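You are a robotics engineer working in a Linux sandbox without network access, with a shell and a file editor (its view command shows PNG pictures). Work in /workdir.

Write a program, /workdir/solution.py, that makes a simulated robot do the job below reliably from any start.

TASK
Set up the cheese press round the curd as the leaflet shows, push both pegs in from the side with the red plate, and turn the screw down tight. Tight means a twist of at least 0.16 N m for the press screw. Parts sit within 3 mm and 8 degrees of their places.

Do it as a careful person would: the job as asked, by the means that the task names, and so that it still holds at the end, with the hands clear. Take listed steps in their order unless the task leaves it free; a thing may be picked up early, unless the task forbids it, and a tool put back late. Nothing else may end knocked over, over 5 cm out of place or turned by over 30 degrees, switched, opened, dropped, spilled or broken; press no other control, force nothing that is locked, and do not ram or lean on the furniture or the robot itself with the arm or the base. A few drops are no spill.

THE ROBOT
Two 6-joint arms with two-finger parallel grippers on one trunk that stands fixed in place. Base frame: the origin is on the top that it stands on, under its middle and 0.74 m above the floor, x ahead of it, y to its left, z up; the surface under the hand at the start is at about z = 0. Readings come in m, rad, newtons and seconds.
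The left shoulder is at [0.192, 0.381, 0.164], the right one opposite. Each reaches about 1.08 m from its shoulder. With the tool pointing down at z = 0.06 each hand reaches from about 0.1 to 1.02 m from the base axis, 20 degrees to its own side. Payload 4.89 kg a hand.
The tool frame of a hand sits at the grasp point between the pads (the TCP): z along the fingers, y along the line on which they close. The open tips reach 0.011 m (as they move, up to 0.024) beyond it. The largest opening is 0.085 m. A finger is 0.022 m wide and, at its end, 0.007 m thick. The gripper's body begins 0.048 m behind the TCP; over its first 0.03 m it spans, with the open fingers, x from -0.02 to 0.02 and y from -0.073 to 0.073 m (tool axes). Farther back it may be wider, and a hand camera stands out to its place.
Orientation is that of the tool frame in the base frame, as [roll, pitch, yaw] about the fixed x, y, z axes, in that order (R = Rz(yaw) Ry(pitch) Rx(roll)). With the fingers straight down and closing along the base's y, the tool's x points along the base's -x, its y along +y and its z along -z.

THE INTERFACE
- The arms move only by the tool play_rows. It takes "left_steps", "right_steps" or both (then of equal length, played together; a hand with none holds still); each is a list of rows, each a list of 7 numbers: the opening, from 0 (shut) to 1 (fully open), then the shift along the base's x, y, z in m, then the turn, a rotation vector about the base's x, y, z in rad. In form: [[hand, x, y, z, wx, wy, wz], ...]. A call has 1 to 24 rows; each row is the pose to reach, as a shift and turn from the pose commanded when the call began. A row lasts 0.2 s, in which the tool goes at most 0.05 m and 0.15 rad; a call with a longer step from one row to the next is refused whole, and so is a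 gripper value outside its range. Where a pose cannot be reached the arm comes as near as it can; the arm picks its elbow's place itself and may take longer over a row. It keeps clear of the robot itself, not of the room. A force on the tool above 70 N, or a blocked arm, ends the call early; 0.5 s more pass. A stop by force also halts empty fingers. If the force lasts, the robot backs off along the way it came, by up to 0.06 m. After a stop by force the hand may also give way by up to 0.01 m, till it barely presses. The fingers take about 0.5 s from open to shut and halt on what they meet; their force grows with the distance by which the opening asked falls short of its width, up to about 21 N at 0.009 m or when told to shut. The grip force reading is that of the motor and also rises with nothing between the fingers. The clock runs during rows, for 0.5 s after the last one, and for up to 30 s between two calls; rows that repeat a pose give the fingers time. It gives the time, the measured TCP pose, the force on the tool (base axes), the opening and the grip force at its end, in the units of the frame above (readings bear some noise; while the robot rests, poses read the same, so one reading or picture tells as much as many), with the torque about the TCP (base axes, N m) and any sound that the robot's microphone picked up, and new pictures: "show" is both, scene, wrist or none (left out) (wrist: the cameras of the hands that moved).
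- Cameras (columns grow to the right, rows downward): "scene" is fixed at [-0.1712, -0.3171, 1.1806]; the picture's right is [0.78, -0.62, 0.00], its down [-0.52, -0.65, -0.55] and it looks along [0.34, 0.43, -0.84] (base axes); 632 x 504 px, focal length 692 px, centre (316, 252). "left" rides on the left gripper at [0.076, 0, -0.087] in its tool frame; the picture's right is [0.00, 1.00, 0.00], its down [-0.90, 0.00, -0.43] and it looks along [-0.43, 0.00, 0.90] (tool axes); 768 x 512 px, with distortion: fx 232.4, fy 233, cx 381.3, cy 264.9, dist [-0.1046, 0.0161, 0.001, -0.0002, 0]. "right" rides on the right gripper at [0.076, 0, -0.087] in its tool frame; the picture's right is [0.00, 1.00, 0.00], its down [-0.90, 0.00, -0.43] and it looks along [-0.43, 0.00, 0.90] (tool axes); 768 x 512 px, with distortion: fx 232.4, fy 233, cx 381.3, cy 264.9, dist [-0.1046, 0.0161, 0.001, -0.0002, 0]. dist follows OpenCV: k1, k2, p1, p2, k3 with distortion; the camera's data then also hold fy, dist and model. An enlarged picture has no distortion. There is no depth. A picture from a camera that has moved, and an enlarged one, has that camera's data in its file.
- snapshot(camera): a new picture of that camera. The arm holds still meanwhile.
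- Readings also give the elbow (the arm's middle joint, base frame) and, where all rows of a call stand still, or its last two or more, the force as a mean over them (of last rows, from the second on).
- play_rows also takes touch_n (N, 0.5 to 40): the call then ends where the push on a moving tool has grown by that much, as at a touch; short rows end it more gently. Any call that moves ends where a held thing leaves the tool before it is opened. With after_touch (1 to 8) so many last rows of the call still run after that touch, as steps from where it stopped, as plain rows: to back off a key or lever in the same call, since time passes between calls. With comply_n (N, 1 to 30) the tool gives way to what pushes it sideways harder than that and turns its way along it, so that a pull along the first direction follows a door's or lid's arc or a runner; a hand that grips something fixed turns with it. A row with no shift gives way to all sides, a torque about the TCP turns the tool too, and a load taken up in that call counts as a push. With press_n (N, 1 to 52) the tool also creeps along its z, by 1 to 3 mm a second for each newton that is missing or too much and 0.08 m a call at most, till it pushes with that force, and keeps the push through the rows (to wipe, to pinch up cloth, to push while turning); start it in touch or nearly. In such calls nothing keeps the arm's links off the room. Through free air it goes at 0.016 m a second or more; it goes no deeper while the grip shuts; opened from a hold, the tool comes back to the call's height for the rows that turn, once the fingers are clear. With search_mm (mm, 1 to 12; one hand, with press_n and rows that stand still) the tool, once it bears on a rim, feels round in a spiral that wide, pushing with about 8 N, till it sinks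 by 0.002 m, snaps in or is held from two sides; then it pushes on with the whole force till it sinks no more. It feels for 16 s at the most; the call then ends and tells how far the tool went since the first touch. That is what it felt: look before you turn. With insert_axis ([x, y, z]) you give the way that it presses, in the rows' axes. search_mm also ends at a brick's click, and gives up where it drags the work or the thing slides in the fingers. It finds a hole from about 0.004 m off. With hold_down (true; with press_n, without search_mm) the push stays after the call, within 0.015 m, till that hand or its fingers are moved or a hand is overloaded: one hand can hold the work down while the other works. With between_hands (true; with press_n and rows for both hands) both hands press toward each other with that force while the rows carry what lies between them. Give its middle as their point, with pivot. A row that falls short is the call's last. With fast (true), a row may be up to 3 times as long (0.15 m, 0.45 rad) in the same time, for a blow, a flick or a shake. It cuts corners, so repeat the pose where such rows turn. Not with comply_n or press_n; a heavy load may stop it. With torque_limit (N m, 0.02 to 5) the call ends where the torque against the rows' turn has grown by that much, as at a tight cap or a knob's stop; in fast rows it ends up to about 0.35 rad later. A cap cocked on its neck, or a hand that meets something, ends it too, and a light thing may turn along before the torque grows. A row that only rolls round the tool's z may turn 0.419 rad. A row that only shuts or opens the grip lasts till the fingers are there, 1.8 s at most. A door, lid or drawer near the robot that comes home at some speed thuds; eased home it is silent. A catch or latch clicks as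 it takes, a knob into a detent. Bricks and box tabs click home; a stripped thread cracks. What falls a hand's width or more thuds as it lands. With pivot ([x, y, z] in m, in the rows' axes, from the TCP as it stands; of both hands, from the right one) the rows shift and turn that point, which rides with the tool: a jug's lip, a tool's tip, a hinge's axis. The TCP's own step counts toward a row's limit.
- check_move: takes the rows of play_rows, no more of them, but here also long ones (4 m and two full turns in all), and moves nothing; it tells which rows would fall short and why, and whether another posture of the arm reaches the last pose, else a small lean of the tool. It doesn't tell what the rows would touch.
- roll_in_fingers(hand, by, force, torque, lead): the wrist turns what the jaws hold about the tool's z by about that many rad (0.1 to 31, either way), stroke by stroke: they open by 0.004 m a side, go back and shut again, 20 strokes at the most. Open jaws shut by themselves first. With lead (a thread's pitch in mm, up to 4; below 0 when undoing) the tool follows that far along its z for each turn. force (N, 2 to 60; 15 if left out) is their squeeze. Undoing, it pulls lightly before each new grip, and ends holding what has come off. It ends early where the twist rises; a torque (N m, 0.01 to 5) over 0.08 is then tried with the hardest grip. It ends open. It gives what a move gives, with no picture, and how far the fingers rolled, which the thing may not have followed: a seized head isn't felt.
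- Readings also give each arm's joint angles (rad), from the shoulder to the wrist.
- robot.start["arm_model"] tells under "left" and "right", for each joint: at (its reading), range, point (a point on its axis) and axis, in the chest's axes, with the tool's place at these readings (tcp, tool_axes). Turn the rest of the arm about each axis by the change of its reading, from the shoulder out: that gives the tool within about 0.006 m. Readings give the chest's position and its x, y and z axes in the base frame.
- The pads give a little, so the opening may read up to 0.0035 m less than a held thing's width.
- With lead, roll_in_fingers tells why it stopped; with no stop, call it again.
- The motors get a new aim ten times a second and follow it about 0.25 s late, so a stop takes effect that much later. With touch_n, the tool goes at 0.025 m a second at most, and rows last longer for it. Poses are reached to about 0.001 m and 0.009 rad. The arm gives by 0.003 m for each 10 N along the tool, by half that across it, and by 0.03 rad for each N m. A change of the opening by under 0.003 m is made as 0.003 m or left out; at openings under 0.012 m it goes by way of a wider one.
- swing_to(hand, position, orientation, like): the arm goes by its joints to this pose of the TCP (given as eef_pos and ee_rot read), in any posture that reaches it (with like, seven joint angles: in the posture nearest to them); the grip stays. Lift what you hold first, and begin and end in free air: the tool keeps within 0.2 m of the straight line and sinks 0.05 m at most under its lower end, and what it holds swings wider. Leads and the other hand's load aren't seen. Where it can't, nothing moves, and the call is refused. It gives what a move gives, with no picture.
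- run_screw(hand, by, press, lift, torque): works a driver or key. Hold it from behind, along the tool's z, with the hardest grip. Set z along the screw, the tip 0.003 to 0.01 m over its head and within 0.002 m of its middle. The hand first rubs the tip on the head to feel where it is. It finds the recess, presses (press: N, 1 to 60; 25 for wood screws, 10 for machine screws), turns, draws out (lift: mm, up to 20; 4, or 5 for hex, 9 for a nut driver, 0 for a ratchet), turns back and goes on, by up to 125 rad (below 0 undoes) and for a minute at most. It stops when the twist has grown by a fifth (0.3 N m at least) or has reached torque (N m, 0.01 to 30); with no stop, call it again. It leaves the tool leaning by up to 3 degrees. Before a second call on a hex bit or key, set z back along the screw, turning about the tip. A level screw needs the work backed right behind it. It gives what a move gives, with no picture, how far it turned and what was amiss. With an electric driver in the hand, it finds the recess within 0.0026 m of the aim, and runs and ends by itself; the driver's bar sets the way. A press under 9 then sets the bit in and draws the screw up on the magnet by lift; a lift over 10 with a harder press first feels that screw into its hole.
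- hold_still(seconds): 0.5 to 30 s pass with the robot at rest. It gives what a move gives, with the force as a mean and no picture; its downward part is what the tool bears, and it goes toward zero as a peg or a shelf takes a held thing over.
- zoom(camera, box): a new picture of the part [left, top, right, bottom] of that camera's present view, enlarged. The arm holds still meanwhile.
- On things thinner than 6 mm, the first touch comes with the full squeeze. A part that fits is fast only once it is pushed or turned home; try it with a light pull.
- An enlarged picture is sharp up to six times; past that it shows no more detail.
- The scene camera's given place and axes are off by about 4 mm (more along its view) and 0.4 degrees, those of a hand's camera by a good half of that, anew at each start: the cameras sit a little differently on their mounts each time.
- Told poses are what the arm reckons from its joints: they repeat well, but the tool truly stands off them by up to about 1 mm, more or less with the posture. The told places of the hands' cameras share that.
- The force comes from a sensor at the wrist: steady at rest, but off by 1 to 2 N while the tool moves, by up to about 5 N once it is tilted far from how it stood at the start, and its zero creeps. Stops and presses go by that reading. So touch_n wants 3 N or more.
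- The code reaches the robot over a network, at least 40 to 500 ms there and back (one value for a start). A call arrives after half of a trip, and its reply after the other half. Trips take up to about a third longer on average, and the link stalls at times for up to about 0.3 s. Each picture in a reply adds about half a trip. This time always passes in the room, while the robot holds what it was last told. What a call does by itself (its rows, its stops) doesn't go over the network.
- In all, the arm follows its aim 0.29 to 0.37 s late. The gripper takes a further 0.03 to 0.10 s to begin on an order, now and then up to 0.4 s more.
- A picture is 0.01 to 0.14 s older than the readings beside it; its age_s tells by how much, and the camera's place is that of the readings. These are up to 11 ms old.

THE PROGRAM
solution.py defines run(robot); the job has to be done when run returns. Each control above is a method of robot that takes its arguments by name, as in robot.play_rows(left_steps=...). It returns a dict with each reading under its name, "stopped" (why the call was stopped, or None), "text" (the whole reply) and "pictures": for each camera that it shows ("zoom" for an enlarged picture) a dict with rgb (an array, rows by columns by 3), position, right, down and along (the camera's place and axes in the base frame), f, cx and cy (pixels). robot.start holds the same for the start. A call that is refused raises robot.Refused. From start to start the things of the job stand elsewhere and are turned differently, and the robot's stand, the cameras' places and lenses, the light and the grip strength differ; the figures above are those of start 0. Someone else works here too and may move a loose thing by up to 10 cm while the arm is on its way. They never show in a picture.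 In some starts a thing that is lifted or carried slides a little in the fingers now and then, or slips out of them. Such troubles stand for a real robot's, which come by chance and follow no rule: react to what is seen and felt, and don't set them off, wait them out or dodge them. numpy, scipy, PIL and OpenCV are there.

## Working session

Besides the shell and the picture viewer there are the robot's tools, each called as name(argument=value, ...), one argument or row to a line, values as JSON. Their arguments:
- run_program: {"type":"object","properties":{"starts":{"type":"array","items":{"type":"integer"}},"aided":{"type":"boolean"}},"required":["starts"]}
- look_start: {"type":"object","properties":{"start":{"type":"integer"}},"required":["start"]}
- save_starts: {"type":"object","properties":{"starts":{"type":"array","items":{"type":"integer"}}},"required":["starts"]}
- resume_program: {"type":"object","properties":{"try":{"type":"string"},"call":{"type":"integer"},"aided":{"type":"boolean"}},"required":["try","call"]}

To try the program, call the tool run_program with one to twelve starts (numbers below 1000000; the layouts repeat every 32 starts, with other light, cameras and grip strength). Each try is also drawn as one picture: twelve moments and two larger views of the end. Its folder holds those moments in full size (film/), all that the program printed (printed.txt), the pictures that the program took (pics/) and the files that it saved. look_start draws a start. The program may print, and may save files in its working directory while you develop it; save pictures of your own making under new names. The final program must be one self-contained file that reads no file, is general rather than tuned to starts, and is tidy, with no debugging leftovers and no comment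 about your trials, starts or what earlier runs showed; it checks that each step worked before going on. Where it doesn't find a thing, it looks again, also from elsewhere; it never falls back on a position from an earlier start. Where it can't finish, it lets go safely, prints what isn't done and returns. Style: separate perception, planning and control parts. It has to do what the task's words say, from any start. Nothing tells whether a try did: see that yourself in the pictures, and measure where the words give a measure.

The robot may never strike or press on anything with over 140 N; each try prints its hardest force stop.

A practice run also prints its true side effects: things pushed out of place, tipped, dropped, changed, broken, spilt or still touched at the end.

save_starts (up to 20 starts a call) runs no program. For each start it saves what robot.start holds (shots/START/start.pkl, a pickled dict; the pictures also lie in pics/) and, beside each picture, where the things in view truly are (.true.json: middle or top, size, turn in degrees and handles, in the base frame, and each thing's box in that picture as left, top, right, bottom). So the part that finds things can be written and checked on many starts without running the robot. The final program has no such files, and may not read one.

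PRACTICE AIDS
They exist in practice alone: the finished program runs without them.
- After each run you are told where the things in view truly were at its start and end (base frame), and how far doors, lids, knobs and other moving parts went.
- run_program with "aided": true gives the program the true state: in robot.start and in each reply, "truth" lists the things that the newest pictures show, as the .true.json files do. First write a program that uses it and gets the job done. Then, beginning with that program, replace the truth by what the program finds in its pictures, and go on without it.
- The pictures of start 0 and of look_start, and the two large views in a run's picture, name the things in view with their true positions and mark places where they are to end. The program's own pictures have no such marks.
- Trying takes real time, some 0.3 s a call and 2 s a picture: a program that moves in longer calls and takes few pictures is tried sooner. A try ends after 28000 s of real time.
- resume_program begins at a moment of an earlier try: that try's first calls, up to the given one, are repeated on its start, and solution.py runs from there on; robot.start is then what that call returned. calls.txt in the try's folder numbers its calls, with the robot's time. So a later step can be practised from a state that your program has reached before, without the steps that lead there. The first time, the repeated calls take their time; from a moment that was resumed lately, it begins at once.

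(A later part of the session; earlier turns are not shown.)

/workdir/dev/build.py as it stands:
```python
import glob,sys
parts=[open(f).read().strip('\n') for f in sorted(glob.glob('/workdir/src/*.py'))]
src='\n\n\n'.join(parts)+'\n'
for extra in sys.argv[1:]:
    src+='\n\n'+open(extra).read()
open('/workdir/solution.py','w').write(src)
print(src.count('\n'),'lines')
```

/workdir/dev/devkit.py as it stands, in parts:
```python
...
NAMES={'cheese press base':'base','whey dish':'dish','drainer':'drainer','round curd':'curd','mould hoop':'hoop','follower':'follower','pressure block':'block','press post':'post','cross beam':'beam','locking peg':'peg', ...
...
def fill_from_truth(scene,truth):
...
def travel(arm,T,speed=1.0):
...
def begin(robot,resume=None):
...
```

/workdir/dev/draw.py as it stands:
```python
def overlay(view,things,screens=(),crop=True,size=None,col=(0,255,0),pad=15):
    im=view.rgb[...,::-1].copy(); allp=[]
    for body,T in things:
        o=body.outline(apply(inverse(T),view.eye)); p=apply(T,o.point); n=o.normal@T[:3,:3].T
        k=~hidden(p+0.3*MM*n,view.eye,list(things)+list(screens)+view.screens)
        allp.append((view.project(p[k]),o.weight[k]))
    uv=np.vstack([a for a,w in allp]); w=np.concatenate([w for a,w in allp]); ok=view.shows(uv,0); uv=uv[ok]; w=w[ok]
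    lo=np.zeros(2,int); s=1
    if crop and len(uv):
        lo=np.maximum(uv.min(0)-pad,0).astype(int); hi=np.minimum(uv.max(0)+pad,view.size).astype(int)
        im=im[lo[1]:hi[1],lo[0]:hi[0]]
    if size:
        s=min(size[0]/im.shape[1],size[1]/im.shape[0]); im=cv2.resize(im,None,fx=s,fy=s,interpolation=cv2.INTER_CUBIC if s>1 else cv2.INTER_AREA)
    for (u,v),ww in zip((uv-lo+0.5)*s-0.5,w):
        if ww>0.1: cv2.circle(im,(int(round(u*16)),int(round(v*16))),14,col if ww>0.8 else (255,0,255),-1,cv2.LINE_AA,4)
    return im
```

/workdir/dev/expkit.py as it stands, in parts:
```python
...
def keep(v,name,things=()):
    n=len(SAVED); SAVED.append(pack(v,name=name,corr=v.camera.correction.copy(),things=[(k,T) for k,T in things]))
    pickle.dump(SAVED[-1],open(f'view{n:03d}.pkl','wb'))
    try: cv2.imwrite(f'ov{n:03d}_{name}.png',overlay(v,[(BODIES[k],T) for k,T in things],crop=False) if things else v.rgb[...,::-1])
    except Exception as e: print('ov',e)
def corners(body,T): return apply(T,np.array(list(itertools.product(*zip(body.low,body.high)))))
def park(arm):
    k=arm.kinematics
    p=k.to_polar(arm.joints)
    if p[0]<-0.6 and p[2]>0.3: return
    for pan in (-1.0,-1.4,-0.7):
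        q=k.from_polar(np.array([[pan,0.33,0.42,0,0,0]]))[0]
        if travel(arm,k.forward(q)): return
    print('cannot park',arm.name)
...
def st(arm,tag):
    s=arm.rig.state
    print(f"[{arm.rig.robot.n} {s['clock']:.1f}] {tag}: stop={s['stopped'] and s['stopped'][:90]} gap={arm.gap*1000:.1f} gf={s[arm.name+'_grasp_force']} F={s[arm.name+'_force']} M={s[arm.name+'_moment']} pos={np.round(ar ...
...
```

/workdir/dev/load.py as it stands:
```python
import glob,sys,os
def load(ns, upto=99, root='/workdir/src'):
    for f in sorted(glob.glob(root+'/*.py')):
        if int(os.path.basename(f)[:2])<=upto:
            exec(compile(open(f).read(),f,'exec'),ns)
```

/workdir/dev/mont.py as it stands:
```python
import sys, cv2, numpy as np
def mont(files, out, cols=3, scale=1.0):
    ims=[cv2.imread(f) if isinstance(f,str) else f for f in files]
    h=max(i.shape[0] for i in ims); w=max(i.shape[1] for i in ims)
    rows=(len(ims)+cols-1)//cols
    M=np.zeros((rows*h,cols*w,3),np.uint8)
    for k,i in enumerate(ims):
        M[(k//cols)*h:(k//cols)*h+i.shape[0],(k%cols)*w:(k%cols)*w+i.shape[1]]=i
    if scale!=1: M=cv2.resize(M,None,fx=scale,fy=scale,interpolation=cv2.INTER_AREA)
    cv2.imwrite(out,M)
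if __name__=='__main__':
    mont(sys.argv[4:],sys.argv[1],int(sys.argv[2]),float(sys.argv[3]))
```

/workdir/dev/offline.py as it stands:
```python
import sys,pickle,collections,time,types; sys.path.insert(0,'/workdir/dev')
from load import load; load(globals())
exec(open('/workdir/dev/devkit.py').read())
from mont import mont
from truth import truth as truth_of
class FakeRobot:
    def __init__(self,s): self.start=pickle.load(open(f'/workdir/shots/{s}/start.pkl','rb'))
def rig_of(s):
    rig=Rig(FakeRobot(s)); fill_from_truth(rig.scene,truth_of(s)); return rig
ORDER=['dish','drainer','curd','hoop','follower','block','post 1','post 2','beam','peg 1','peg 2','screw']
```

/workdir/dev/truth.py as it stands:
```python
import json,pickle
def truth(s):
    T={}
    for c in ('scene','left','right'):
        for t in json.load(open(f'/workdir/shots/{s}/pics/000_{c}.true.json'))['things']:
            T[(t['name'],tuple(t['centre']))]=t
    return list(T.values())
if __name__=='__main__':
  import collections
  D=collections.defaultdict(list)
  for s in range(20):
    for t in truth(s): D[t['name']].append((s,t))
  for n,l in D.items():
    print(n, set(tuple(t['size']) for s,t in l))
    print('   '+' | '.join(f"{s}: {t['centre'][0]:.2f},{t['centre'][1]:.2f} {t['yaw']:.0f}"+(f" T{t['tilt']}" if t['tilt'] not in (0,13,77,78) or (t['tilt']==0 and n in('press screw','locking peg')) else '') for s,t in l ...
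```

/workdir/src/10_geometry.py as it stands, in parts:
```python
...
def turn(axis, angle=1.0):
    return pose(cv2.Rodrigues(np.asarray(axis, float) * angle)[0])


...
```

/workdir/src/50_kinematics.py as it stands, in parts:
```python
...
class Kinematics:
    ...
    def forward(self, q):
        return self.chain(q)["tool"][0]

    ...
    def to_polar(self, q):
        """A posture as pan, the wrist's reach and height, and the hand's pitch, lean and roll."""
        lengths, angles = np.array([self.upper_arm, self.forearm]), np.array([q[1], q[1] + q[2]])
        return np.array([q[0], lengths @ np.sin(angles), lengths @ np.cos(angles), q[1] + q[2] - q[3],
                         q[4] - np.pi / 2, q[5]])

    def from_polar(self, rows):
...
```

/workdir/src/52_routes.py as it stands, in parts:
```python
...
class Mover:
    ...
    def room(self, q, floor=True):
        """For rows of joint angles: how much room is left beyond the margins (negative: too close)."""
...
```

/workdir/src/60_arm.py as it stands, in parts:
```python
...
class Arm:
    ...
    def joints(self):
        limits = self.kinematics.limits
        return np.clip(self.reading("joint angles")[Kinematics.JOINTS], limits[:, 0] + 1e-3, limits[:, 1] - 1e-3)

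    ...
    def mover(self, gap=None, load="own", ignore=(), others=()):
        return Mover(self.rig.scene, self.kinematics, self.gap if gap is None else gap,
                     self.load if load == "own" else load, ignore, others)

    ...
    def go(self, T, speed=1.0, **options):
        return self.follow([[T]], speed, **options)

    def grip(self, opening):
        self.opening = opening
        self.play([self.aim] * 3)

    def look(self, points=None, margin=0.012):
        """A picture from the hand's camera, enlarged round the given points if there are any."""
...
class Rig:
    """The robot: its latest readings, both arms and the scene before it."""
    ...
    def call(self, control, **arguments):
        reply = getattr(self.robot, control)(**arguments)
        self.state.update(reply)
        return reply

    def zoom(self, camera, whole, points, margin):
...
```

View /workdir/viz/a.png

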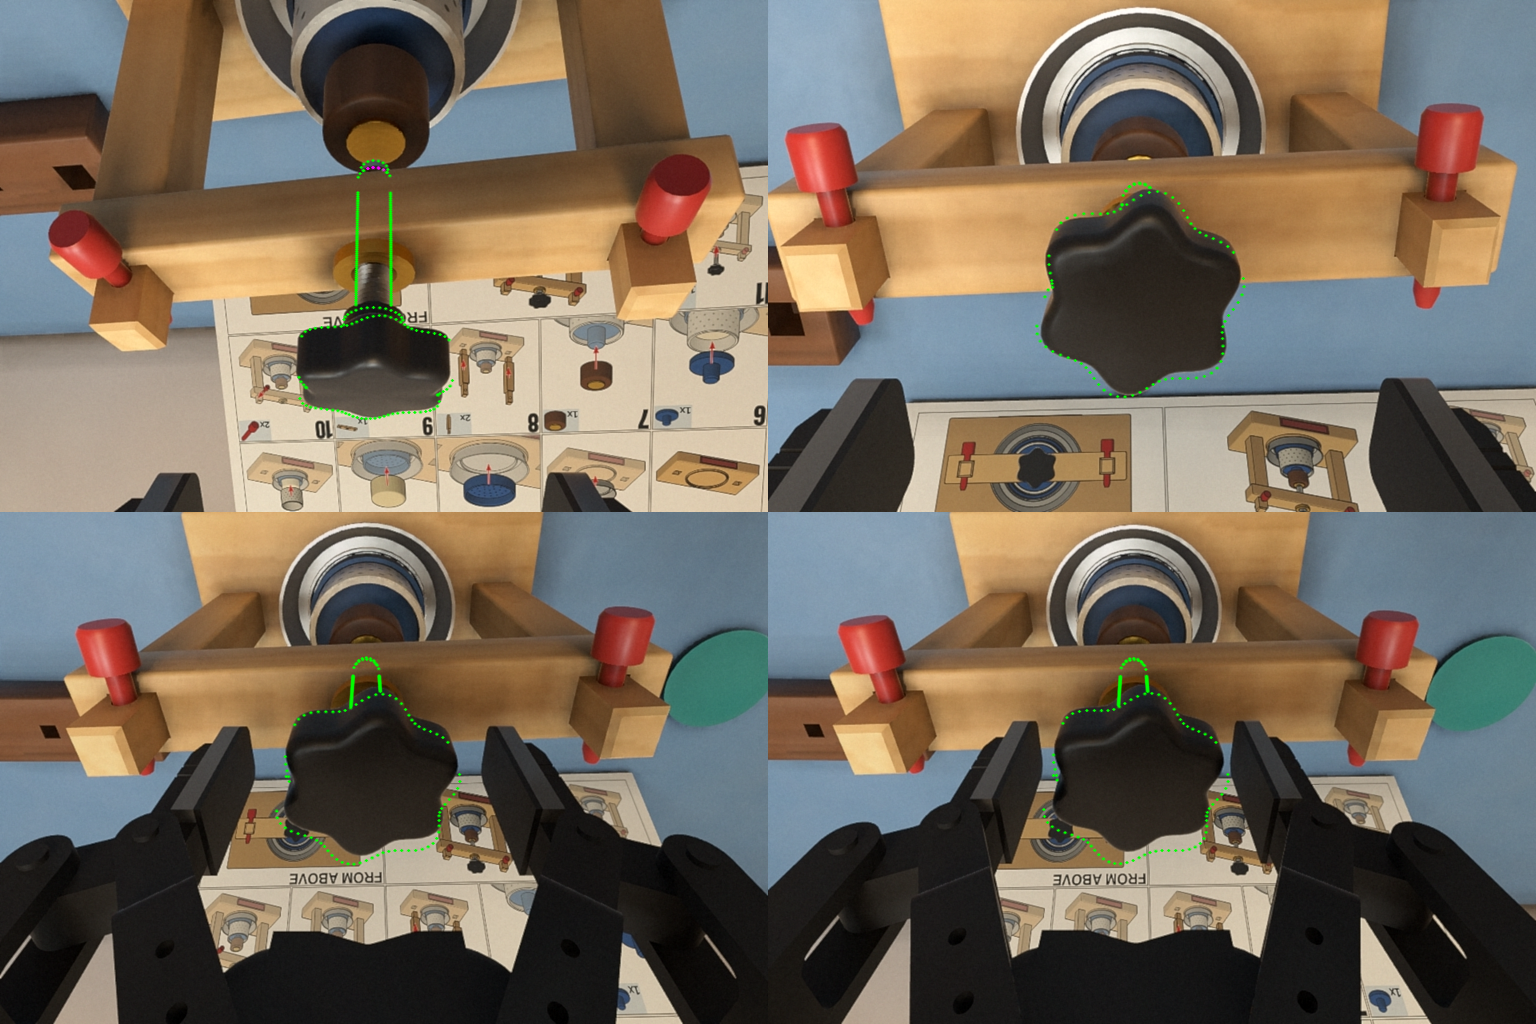

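```bash
cd /workdir
cat > dev/exp6.py <<'E'
def shot(rig,arm,thing,tag):
    v=arm.look(corners(thing.body,thing.T),0.03); keep(v,tag,[(thing.kind,thing.T)])
    print('   truth',[(t['name'][-6:],t['centre'],t['yaw'],t['tilt']) for t in rig.robot.truth if t['name'] in('press screw','pressure block','cross beam','follower')])
def run(robot):
    rig=begin(robot,('017_start14',289)); S=rig.scene; L,R=rig.arms; rig.only=L; arm=L; rig.active=L
    thing=S['screw']
    for i in range(4):
        r=rig.call('roll_in_fingers',hand='left',by=25,force=15,torque=0.22,lead=1.75); st(arm,'rolled'); print({k:v for k,v in r.items() if not k.startswith(('left','right','chest','truth','text'))}); shot(rig,arm,thing,'rolled')
        if r['stopped'] or r['fingers rolled']<24: break
    arm.aim=arm.tool; arm.grip(0); rig.call('hold_still',seconds=.5); st(arm,'held')
    for k in range(3):
        arm.go(arm.aim@turn(Z,0.03),0.1); rig.call('hold_still',seconds=.5); st(arm,'twist')
    arm.grip(0.07); rig.call('hold_still',seconds=.5); st(arm,'open'); shot(rig,arm,thing,'end')
E
python dev/build.py dev/devkit.py dev/expkit.py dev/exp6.py
```

```text
1457 lines
```

resume_program(
  try="017_start14",
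  call=289,
  aided=true,
)

```text
start 14: the program ran to its end; ended at 584 s after 13 calls; force stops 0; side effects: none; picture: runs/018_start14/film.png
truly, at the start (base frame, m): cheese press base middle [0.337, 0.225, 0.021], turned -87.0 degrees; press post middle [0.466, 0.157, 0.096], turned 36.0 degrees; locking peg middle [0.34, -0.135, 0.006], turned 83.0 degrees; press post middle [0.365, 0.045, 0.096], turned -63.0 degrees; locking peg middle [0.553, -0.17, 0.006], turned -63.0 degrees; whey dish middle [0.248, 0.421, 0.012], turned -89.0 degrees; drainer middle [0.276, 0.573, 0.009], turned 68.0 degrees; round curd middle [0.55, 0.586, 0.018], turned -52.0 degrees; mould hoop middle [0.448, 0.413, 0.026], turned 99.0 degrees; follower middle [0.268, 0.041, 0.017], turned 97.0 degrees; pressure block middle [0.126, 0.028, 0.013], turned 142.0 degrees; cross beam middle [0.123, 0.174, 0.015], turned 44.0 degrees; press screw middle [0.293, -0.038, 0.016], turned -82.0 degrees; post holder middle [0.445, -0.04, 0.017], turned -90.0 degrees; leaflet middle [0.615, 0.283, 0.133], turned -89.0 degrees; curd saucer middle [0.41, 0.535, 0.004], turned -90.0 degrees
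truly, at the end (base frame, m): cheese press base middle [0.337, 0.225, 0.021], turned -88.0 degrees; press post middle [0.334, 0.313, 0.107], turned 92.0 degrees; locking peg middle [0.328, 0.313, 0.182], turned -86.0 degrees; press post middle [0.341, 0.138, 0.107], turned -88.0 degrees; locking peg middle [0.332, 0.137, 0.182], turned -87.0 degrees; whey dish middle [0.337, 0.226, 0.048], turned 167.0 degrees; drainer middle [0.337, 0.226, 0.049], turned 1.0 degrees; mould hoop middle [0.337, 0.226, 0.071], turned 152.0 degrees; follower middle [0.336, 0.226, 0.097], turned 17.0 degrees; pressure block middle [0.336, 0.226, 0.115], turned 167.0 degrees; cross beam middle [0.337, 0.226, 0.169], turned -88.0 degrees; press screw middle [0.337, 0.226, 0.175], turned 101.0 degrees; leaflet middle [0.615, 0.283, 0.133], turned -89.0 degrees; garden board middle [0.38, -0.615, 0.011], turned -90.0 degrees; leaflet middle [0.618, -0.615, 0.133], turned -90.0 degrees; post holder middle [0.445, -0.04, 0.017], turned -90.0 degrees
[290 570.5] rolled: stop=None gap=64.1 gf=0.1 F=[-0.7, -0.4, 0.5] M=[0.03, -0.08, 0.0] pos=[336.3 225.2 215.7] fingers rolled: 18.5 strokes: 7
{'stopped': None, 'clock': 570.5, 'fingers rolled': 18.5, 'strokes': 7, 'pictures': {}}
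   truth [('llower', [0.336, 0.226, 0.097], 17.0, 0), (' block', [0.336, 0.226, 0.115], 167.0, 0), ('s beam', [0.337, 0.226, 0.169], -88.0, 0), (' screw', [0.337, 0.226, 0.175], 106.0, 0)]
[293 573.4] held: stop=None gap=51.5 gf=34.7 F=[-0.9, 0.3, 3.5] M=[-0.04, -0.04, 0.01] pos=[336.4 225.2 216.1]
[295 575.9] twist: stop=None gap=51.5 gf=35.0 F=[-0.8, 0.5, 3.3] M=[-0.07, -0.02, 0.03] pos=[336.4 225.2 216.1]
[297 578.3] twist: stop=None gap=51.5 gf=34.6 F=[-1.3, 0.9, 2.9] M=[-0.13, -0.1, 0.03] pos=[336.4 225.2 216.1]
[299 580.8] twist: stop=None gap=51.5 gf=34.5 F=[-0.8, 1.1, 2.6] M=[-0.13, -0.04, 0.03] pos=[336.4 225.3 216.1]
[301 583.5] open: stop=None gap=69.8 gf=0.0 F=[-0.3, 0.5, -0.3] M=[-0.07, -0.04, 0.01] pos=[336.6 225.4 215.1]
   truth [('llower', [0.336, 0.226, 0.097], 17.0, 0), (' block', [0.336, 0.226, 0.115], 167.0, 0), ('s beam', [0.337, 0.226, 0.169], -88.0, 0), (' screw', [0.337, 0.226, 0.175], 101.0, 0)]
```

```bash
cd /workdir && python - <<'E'
s=open('dev/exp6.py').read()
s=s.replace("('017_start14',289)","('018_start14',302)").replace(" or r['fingers rolled']<24"," or len(r['text'].split('\\n'))>24").replace("range(4)","range(3)")
open('dev/exp6.py','w').write(s)
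E
tail -2 runs/018_start14/calls.txt; ls runs/018_start14; sed -i "s/'018_start14',302/'018_start14',301/" dev/exp6.py; python dev/build.py dev/devkit.py dev/expkit.py dev/exp6.py
```

```text
301 583.5 s hold_still
302 583.6 s zoom
calls.txt
ck289.pkl
ck290.pkl
ck291.pkl
ck292.pkl
ck293.pkl
ck294.pkl
ck295.pkl
ck296.pkl
ck297.pkl
ck298.pkl
ck299.pkl
ck300.pkl
ck301.pkl
film
film.png
first.pkl
ov000_rolled.png
ov001_end.png
pics
printed.txt
solution.py
view000.pkl
view001.pkl
1457 lines
```

resume_program(
  try="018_start14",
  call=301,
  aided=true,
)

```text
start 14: the program ran to its end; ended at 644 s after 13 calls; force stops 0; side effects: none; picture: runs/019_start14/film.png
truly, at the start (base frame, m): cheese press base middle [0.337, 0.225, 0.021], turned -87.0 degrees; press post middle [0.466, 0.157, 0.096], turned 36.0 degrees; locking peg middle [0.34, -0.135, 0.006], turned 83.0 degrees; press post middle [0.365, 0.045, 0.096], turned -63.0 degrees; locking peg middle [0.553, -0.17, 0.006], turned -63.0 degrees; whey dish middle [0.248, 0.421, 0.012], turned -89.0 degrees; drainer middle [0.276, 0.573, 0.009], turned 68.0 degrees; round curd middle [0.55, 0.586, 0.018], turned -52.0 degrees; mould hoop middle [0.448, 0.413, 0.026], turned 99.0 degrees; follower middle [0.268, 0.041, 0.017], turned 97.0 degrees; pressure block middle [0.126, 0.028, 0.013], turned 142.0 degrees; cross beam middle [0.123, 0.174, 0.015], turned 44.0 degrees; press screw middle [0.293, -0.038, 0.016], turned -82.0 degrees; post holder middle [0.445, -0.04, 0.017], turned -90.0 degrees; leaflet middle [0.615, 0.283, 0.133], turned -89.0 degrees; curd saucer middle [0.41, 0.535, 0.004], turned -90.0 degrees
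truly, at the end (base frame, m): cheese press base middle [0.337, 0.225, 0.021], turned -88.0 degrees; press post middle [0.334, 0.313, 0.107], turned 92.0 degrees; locking peg middle [0.328, 0.313, 0.182], turned -87.0 degrees; press post middle [0.341, 0.137, 0.107], turned -87.0 degrees; locking peg middle [0.334, 0.137, 0.182], turned -86.0 degrees; whey dish middle [0.337, 0.226, 0.048], turned 167.0 degrees; drainer middle [0.337, 0.226, 0.049], turned 1.0 degrees; mould hoop middle [0.337, 0.226, 0.071], turned 152.0 degrees; follower middle [0.336, 0.226, 0.097], turned 17.0 degrees; pressure block middle [0.336, 0.226, 0.115], turned 167.0 degrees; cross beam middle [0.337, 0.226, 0.169], turned -88.0 degrees; press screw middle [0.337, 0.226, 0.173], turned 83.0 degrees; leaflet middle [0.615, 0.283, 0.133], turned -89.0 degrees; garden board middle [0.38, -0.615, 0.011], turned -90.0 degrees; leaflet middle [0.618, -0.615, 0.133], turned -90.0 degrees; post holder middle [0.445, -0.04, 0.017], turned -90.0 degrees
[302 630.6] rolled: stop=the twist at the wrist rose to the torque asked for gap=64.1 gf=0.1 F=[0.0, 1.2, -0.6] M=[-0.16, 0.0, 0.0] pos=[336.3 225.3 217.1] fingers rolled: 6.301 strokes: 5
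{'stopped': 'the twist at the wrist rose to the torque asked for', 'clock': 630.6, 'fingers rolled': 6.301, 'strokes': 5, 'pictures': {}}
   truth [('llower', [0.336, 0.226, 0.097], 17.0, 0), (' block', [0.336, 0.226, 0.115], 167.0, 0), ('s beam', [0.337, 0.225, 0.169], -87.0, 0), (' screw', [0.337, 0.225, 0.173], 83.0, 0)]
[305 633.7] held: stop=None gap=51.1 gf=34.7 F=[-0.2, 0.5, 0.1] M=[-0.07, 0.02, 0.01] pos=[336.3 225.3 217.5]
[307 636.1] twist: stop=None gap=51.1 gf=35.0 F=[-0.6, 0.2, 1.1] M=[-0.07, -0.06, 0.11] pos=[336.5 225.5 217.8]
[309 638.6] twist: stop=None gap=51.1 gf=35.1 F=[-0.5, -0.3, 3.3] M=[-0.03, 0.0, 0.54] pos=[336.8 225.5 218.1]
[311 641.1] twist: stop=None gap=51.1 gf=34.5 F=[-0.1, -0.4, 2.8] M=[-0.1, -0.04, 1.09] pos=[337.  225.5 218.1]
[313 643.8] open: stop=None gap=69.8 gf=0.0 F=[0.0, 1.0, -0.3] M=[-0.13, 0.01, 0.0] pos=[336.8 225.5 217.1]
   truth [('llower', [0.336, 0.226, 0.097], 17.0, 0), (' block', [0.336, 0.226, 0.115], 167.0, 0), ('s beam', [0.337, 0.226, 0.169], -88.0, 0), (' screw', [0.337, 0.226, 0.173], 83.0, 0)]
```

```bash
cd /workdir
python - <<'E'
exec(open('/workdir/dev/offline.py').read())
D=collections.defaultdict(list)
for s in range(20):
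    for t in truth_of(s): D[t['name']].append((s,t))
for n,l in D.items():
    c=collections.Counter((t['foot_top_z'][0],t['foot_top_z'][1],t['tilt']) for s,t in l)
    print(n,l[0][1]['size'],dict(c) if len(c)<12 else len(c))
for s in range(20):
    rig=rig_of(s); out=[]
    for arm in rig.arms:
        k=arm.kinematics; p=k.to_polar(arm.joints); m=arm.mover()
        pans=np.arange(-2.2,2.2,0.05); rows=np.tile([0,0.33,0.42,0,0,0],(len(pans),1)).astype(float); rows[:,0]=pans
        r=m.room(k.from_polar(rows)); bad=pans[r<-0.008]
        out.append(f"{arm.name} {np.round(p,2)} bad "+(f"{bad.min():.2f}..{bad.max():.2f}" if len(bad) else '-'))
    print(s,*out,sep=' | ')
E
```

```text
cheese press base [0.236, 0.136, 0.041] {(0.0, 0.041, 0): 20}
press post [0.028, 0.03, 0.191] {(0.0, 0.191, 0): 36, (0.0, 0.028, 90): 1, (-0.003, 0.053, 82): 1, (0.0, 0.03, 90): 1, (-0.001, 0.035, 88): 1}
locking peg [0.016, 0.061, 0.016] {(-0.006, 0.019, 13): 34, (-0.002, 0.021, 12): 1, (-0.004, 0.018, 6): 1, (-0.006, 0.019, 79): 1, (-0.006, 0.019, 17): 1}
whey dish [0.114, 0.114, 0.024] {(0.0, 0.024, 0): 20}
drainer [0.076, 0.076, 0.018] {(0.0, 0.018, 0): 20}
round curd [0.056, 0.056, 0.036] {(0.0, 0.036, 0): 19, (-0.002, 0.044, 7): 1}
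mould hoop [0.066, 0.066, 0.052] {(0.0, 0.052, 0): 20}
follower [0.059, 0.059, 0.033] {(0.0, 0.033, 0): 20}
pressure block [0.04, 0.04, 0.026] {(0.0, 0.026, 0): 20}
cross beam [0.224, 0.036, 0.029] {(0.0, 0.029, 0): 19}
press screw [0.052, 0.045, 0.088] {(-0.016, 0.048, 77): 18, (-0.015, 0.048, 78): 1, (0.0, 0.088, 0): 1}
post holder [0.176, 0.064, 0.034] {(0.0, 0.034, 0): 14}
gingerbread man [0.054, 0.007, 0.078] {(0.006, 0.084, 0): 15}
yellow lollipop [0.021, 0.021, 0.061] {(0.006, 0.067, 0): 6}
leaflet [0.42, 0.193, 0.265] {(0.0, 0.265, 0): 17}
door gable [0.147, 0.007, 0.105] {(0.006, 0.111, 0): 4}
curd saucer [0.091, 0.091, 0.008] {(0.0, 0.009, 0): 6}
red lollipop [0.021, 0.021, 0.061] {(0.006, 0.067, 0): 1}
0 | left [-1.29  0.31  0.36  0.    0.   -1.29] bad 1.45..1.85 | right [ 0.64  0.51  0.35 -0.    0.    0.64] bad 1.45..1.85
1 | left [ 0.26  0.43  0.38 -0.    0.    0.26] bad 1.45..1.85 | right [-0.19  0.46  0.35  0.    0.   -0.19] bad 1.45..1.85
2 | left [ 0.22  0.41  0.39 -0.    0.    0.22] bad 1.45..1.85 | right [-0.09  0.39  0.37  0.    0.   -0.09] bad 1.45..1.85
3 | left [-1.26  0.33  0.44 -0.    0.   -1.26] bad 1.45..1.85 | right [ 0.6   0.49  0.35 -0.    0.    0.6 ] bad 1.45..1.85
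4 | left [0.19 0.46 0.41 0.   0.   0.19] bad 1.45..1.85 | right [0.04 0.34 0.44 0.   0.   0.04] bad -0.45..1.85
5 | left [0.69 0.43 0.42 0.   0.   0.69] bad 1.45..1.85 | right [-0.55  0.41  0.37  0.    0.   -0.55] bad 1.45..1.85
6 | left [ 0.25  0.43  0.44 -0.    0.    0.25] bad 1.45..1.85 | right [-0.01  0.44  0.44  0.    0.   -0.01] bad -0.45..1.85
7 | left [0.09 0.44 0.41 0.   0.   0.09] bad 1.45..1.85 | right [0.07 0.35 0.44 0.   0.   0.07] bad 1.45..1.85
8 | left [ 0.62  0.5   0.36  0.   -0.    0.62] bad 1.45..1.85 | right [-0.55  0.34  0.4   0.    0.   -0.55] bad 1.45..1.85
9 | left [0.29 0.44 0.4  0.   0.   0.29] bad 1.45..1.85 | right [-0.08  0.39  0.34  0.    0.   -0.08] bad 1.45..1.85
10 | left [0.06 0.44 0.37 0.   0.   0.06] bad 1.45..1.85 | right [-0.03  0.36  0.36 -0.    0.   -0.03] bad 1.45..1.85
11 | left [ 0.13  0.38  0.4  -0.    0.    0.13] bad 1.45..1.85 | right [-0.19  0.45  0.41  0.    0.   -0.19] bad 1.45..1.85
12 | left [0.42 0.51 0.41 0.   0.   0.42] bad 1.45..1.85 | right [-0.44  0.41  0.35  0.    0.   -0.44] bad 1.45..1.85
13 | left [-0.44  0.28  0.42 -0.    0.   -0.44] bad 1.45..1.85 | right [0.56 0.47 0.37 0.   0.   0.56] bad 1.45..1.85
14 | left [-0.62  0.23  0.39  0.    0.   -0.62] bad 1.45..1.85 | right [0.69 0.54 0.35 0.   0.   0.69] bad 1.45..1.85
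15 | left [0.56 0.47 0.38 0.   0.   0.56] bad 1.45..1.85 | right [-0.5   0.17  0.35  0.    0.   -0.5 ] bad 1.45..1.85
16 | left [0.18 0.49 0.35 0.   0.01 0.17] bad 1.45..1.85 | right [ 0.01  0.5   0.34 -0.    0.    0.01] bad 1.45..1.85
17 | left [0.48 0.54 0.42 0.   0.   0.48] bad 1.45..1.85 | right [-0.24  0.33  0.34  0.    0.   -0.24] bad 1.45..1.85
18 | left [-0.7   0.27  0.44  0.    0.   -0.7 ] bad 1.45..1.85 | right [0.6  0.49 0.36 0.   0.   0.6 ] bad 1.45..1.85
19 | left [-0.66  0.18  0.35 -0.    0.   -0.66] bad 1.45..1.85 | right [0.7  0.44 0.42 0.   0.   0.7 ] bad 1.45..1.85
```

```bash
cd /workdir && python - <<'E'
exec(open('/workdir/dev/offline.py').read())
for s in (4,5,6):
    rig=rig_of(s); arm=rig.arms[1]; k=arm.kinematics; m=arm.mover()
    pans=np.arange(-1.2,1.3,0.1); rows=np.tile([0,0.33,0.42,0,0,0],(len(pans),1)).astype(float); rows[:,0]=pans
    print(s,np.round(k.to_polar(arm.joints)[0],2),np.round((m.room(k.from_polar(rows))+0.012)*1000).astype(int))
    print([(t['centre'],t['yaw'],t['tilt']) for t in truth_of(s) if 'post' in t['name']])
print(np.round(pans,1))
for s in range(20):
    print(s,[(t['name'][:8],t['centre'][:2],t['yaw']) for t in truth_of(s) if t['name'] not in NAMES])
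E
cp shots/6/pics/000_scene.png viz/a.png
```

```text
4 0.04 [102  75  62  53  40  27  16   6   0  -5  -5  -1   6  16  28  40  53  61
  72 102 102 102 102 102  86]
[([0.104, -0.24, 0.014], -154.0, 90), ([0.592, -0.245, 0.096], 164.0, 0), ([0.445, -0.24, 0.017], -90.0, 0)]
5 -0.55 [ 11  15  13  16  24  34  47  58  73  81  82  86  91  98 102 102 102 102
 102 102 102 102 102 102  86]
[([0.27, -0.286, 0.096], -3.0, 0), ([0.295, -0.366, 0.096], 148.0, 0)]
6 -0.01 [ 69  69  62  50  36  23  12   5   3   4   6  13  23  36  50  62  77  93
 102 102 102 102 102 102  86]
[([0.297, -0.171, 0.096], -4.0, 0), ([0.14, -0.2, 0.096], -24.0, 0), ([0.445, -0.24, 0.017], -90.0, 0)]
[-1.2 -1.1 -1.  -0.9 -0.8 -0.7 -0.6 -0.5 -0.4 -0.3 -0.2 -0.1  0.   0.1
  0.2  0.3  0.4  0.5  0.6  0.7  0.8  0.9  1.   1.1  1.2]
0 [('post hol', [0.445, 0.06], -90.0), ('gingerbr', [0.46, -0.145], -90.0), ('yellow l', [0.355, -0.157], -90.0)]
1 [('leaflet', [0.629, 0.057], -90.0), ('gingerbr', [0.46, -0.445], -90.0), ('door gab', [0.475, -0.575], -90.0)]
2 [('leaflet', [0.61, 0.028], -89.0), ('gingerbr', [0.46, -0.445], -90.0), ('post hol', [0.445, -0.24], -90.0)]
3 [('post hol', [0.445, 0.06], -90.0), ('gingerbr', [0.46, -0.145], -90.0), ('yellow l', [0.355, -0.157], -90.0)]
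4 [('leaflet', [0.599, 0.082], -84.0), ('post hol', [0.445, -0.24], -90.0), ('gingerbr', [0.46, -0.445], -90.0), ('yellow l', [0.355, -0.457], -90.0)]
5 [('gingerbr', [0.46, -0.545], -90.0), ('door gab', [0.475, -0.675], -90.0), ('yellow l', [0.355, -0.557], -90.0)]
6 [('leaflet', [0.624, 0.052], -89.0), ('post hol', [0.445, -0.24], -90.0), ('gingerbr', [0.46, -0.445], -90.0)]
7 [('leaflet', [0.627, 0.066], -90.0), ('post hol', [0.445, -0.24], -90.0), ('gingerbr', [0.46, -0.445], -90.0)]
8 [('leaflet', [0.599, -0.078], -89.0), ('gingerbr', [0.46, -0.545], -90.0), ('yellow l', [0.355, -0.557], -90.0)]
9 [('leaflet', [0.624, 0.076], -89.0), ('gingerbr', [0.46, -0.445], -90.0), ('post hol', [0.451, -0.233], -83.0)]
10 [('post hol', [0.445, -0.24], -90.0), ('gingerbr', [0.46, -0.445], -90.0), ('leaflet', [0.619, 0.055], -90.0)]
11 [('leaflet', [0.619, 0.055], -90.0), ('gingerbr', [0.46, -0.445], -90.0), ('curd sau', [0.41, 0.335], -90.0), ('door gab', [0.475, -0.575], -90.0)]
12 [('leaflet', [0.619, 0.005], -90.0), ('gingerbr', [0.46, -0.495], -90.0), ('door gab', [0.475, -0.625], -90.0)]
13 [('leaflet', [0.619, 0.155], -90.0), ('post hol', [0.445, -0.14], -90.0), ('curd sau', [0.41, 0.435], -90.0)]
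14 [('post hol', [0.445, -0.04], -90.0), ('leaflet', [0.615, 0.283], -89.0), ('curd sau', [0.41, 0.535], -90.0)]
15 [('yellow l', [0.355, -0.557], -90.0), ('leaflet', [0.619, -0.045], -90.0), ('red loll', [0.27, -0.533], -90.0)]
16 [('leaflet', [0.621, 0.046], -90.0), ('post hol', [0.445, -0.24], -90.0), ('gingerbr', [0.46, -0.445], -90.0), ('curd sau', [0.41, 0.335], -90.0)]
17 [('post hol', [0.445, -0.34], -90.0), ('leaflet', [0.619, -0.045], -90.0), ('gingerbr', [0.46, -0.545], -90.0)]
18 [('leaflet', [0.623, 0.168], -89.0), ('post hol', [0.445, -0.14], -90.0), ('curd sau', [0.41, 0.435], -90.0)]
19 [('curd sau', [0.41, 0.535], -90.0), ('post hol', [0.445, -0.04], -90.0), ('leaflet', [0.614, 0.286], -93.0)]
```

View /workdir/viz/a.png

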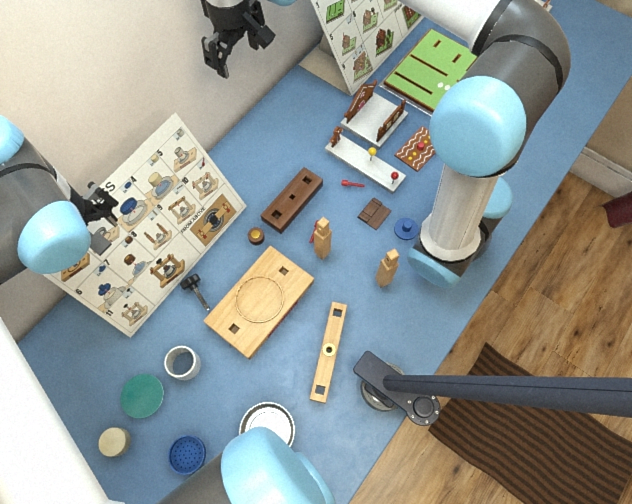

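```bash
cd /workdir && cat > dev/exp7.py <<'E'
POLAR=[(0.85,0.25,0.15),(0.45,0.4,0.2),(0.15,0.52,0.35),(0.15,0.2,0.15),(-0.45,0.45,0.35),(-0.75,0.17,0.15),(-1.35,0.2,0.15)]
def run(robot):
    rig=Rig(robot); fill_from_truth(rig.scene,[t for t in robot.start['truth'] if t['tilt']<45]); out=[]; truth={}
    arms=sorted(rig.arms,key=lambda a:-a.joints[0])
    for arm in arms:
        park(arm.other); k=arm.kinematics
        for pan,far,pitch in POLAR:
            T=k.forward(k.from_polar(np.array([[pan,far,0.42,0,0,pan]]))[0])@turn(Y,-pitch)
            if not travel(arm,T): print('skip',arm.name,pan); continue
            r=robot.zoom(camera=arm.name,box=[0,0,768,512]); p=r['pictures']['zoom']
            for t in r['truth']: truth[(t['name'],tuple(t['centre']))]=t
            out.append(dict(arm=arm.name,picture=p,state={k:v for k,v in rig.state.items() if k not in('pictures','truth')}))
    pickle.dump((out,list(truth.values())),open('survey.pkl','wb'))
    print(len(out),{k:v for k,v in p.items() if k in('f','cx','cy')})
E
python dev/build.py dev/devkit.py dev/expkit.py dev/exp7.py
```

```text
1458 lines
```

run_program(
  starts=[9],
  aided=true,
)

```text
start 9: the program ran to its end; ended at 51 s after 29 calls; force stops 0; side effects: none; picture: runs/020_start9/film.png
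truly, at the start (base frame, m): cheese press base middle [0.367, 0.013, 0.021], turned 98.0 degrees; press post middle [0.367, -0.33, 0.096], turned 55.0 degrees; locking peg middle [0.272, -0.138, 0.006], turned -7.0 degrees; press post middle [0.158, -0.138, 0.025], turned -44.0 degrees; locking peg middle [0.373, -0.261, 0.006], turned -48.0 degrees; whey dish middle [0.062, 0.141, 0.012], turned 176.0 degrees; drainer middle [0.261, 0.443, 0.009], turned 68.0 degrees; round curd middle [0.291, 0.31, 0.018], turned 54.0 degrees; mould hoop middle [0.419, 0.228, 0.026], turned -81.0 degrees; follower middle [0.279, -0.191, 0.017], turned 159.0 degrees; pressure block middle [0.167, -0.213, 0.013], turned -20.0 degrees; cross beam middle [0.22, 0.029, 0.015], turned -94.0 degrees; press screw middle [0.391, -0.171, 0.016], turned -12.0 degrees; leaflet middle [0.624, 0.076, 0.133], turned -89.0 degrees; gingerbread man middle [0.46, -0.445, 0.045], turned -90.0 degrees; post holder middle [0.451, -0.233, 0.017], turned -83.0 degrees
truly, at the end (base frame, m): cheese press base middle [0.367, 0.013, 0.021], turned 98.0 degrees; press post middle [0.367, -0.33, 0.096], turned 55.0 degrees; locking peg middle [0.272, -0.138, 0.006], turned -7.0 degrees; press post middle [0.158, -0.138, 0.025], turned -44.0 degrees; locking peg middle [0.373, -0.261, 0.006], turned -48.0 degrees; whey dish middle [0.062, 0.141, 0.012], turned 176.0 degrees; drainer middle [0.261, 0.443, 0.009], turned 68.0 degrees; round curd middle [0.291, 0.31, 0.018], turned 54.0 degrees; mould hoop middle [0.419, 0.228, 0.026], turned -81.0 degrees; follower middle [0.279, -0.191, 0.017], turned 159.0 degrees; cross beam middle [0.22, 0.029, 0.015], turned -94.0 degrees; press screw middle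 [0.391, -0.171, 0.016], turned -12.0 degrees; side wall middle [0.375, -0.575, 0.038], turned -90.0 degrees; sugar stick middle [0.224, -0.815, 0.015], turned 0.0 degrees; roof panel middle [0.275, -0.575, 0.013], turned -4.0 degrees; stick rest middle [0.225, -0.815, 0.008], turned 0.0 degrees
truly, parts that move: hall door handle turns from 0 (shut) to 40 (open) degrees: -0 at the start, -0 to -0 on the way, -0 at the end; hall door turns from 0 (shut) to 100 (open) degrees: 69 at the start, 69 to 69 on the way, 69 at the end
14 {'f': 194.5, 'cx': 381.2, 'cy': 267.2}
```

```bash
cd /workdir && python - <<'E'
import pickle,sys; sys.path.insert(0,'dev')
from mont import mont
out,tr=pickle.load(open('runs/020_start9/survey.pkl','rb'))
mont([o['picture']['rgb'][...,::-1] for o in out[:9]],'viz/a.png',3,0.8)
E
```

```text
(no output)
```

View /workdir/viz/a.png

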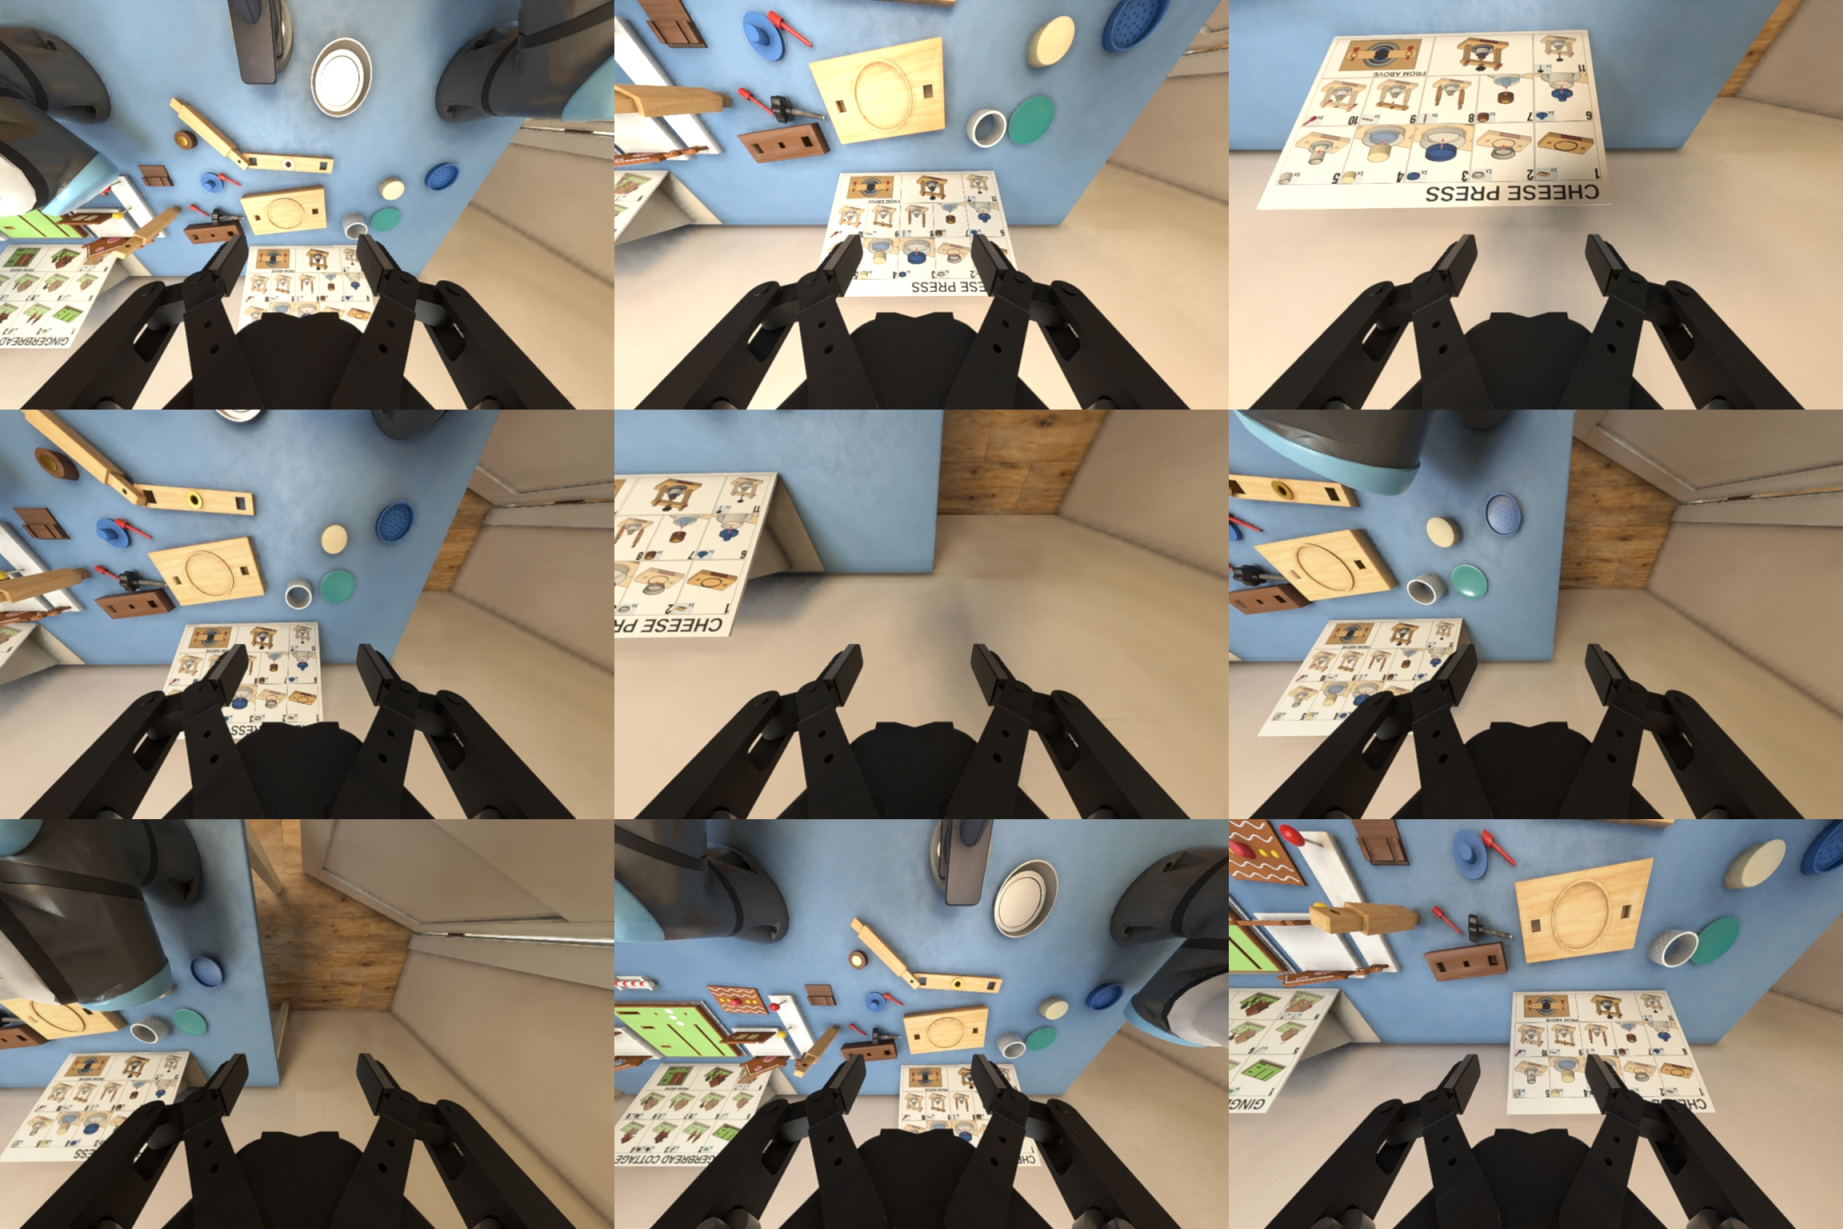

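```bash
cd /workdir && sed -i 's/turn(Y,-pitch)/turn(Y,pitch)/; s/box=\[0,0,768,512\]/box=[96,0,672,384]/' dev/exp7.py && python dev/build.py dev/devkit.py dev/expkit.py dev/exp7.py
```

```text
1458 lines
```

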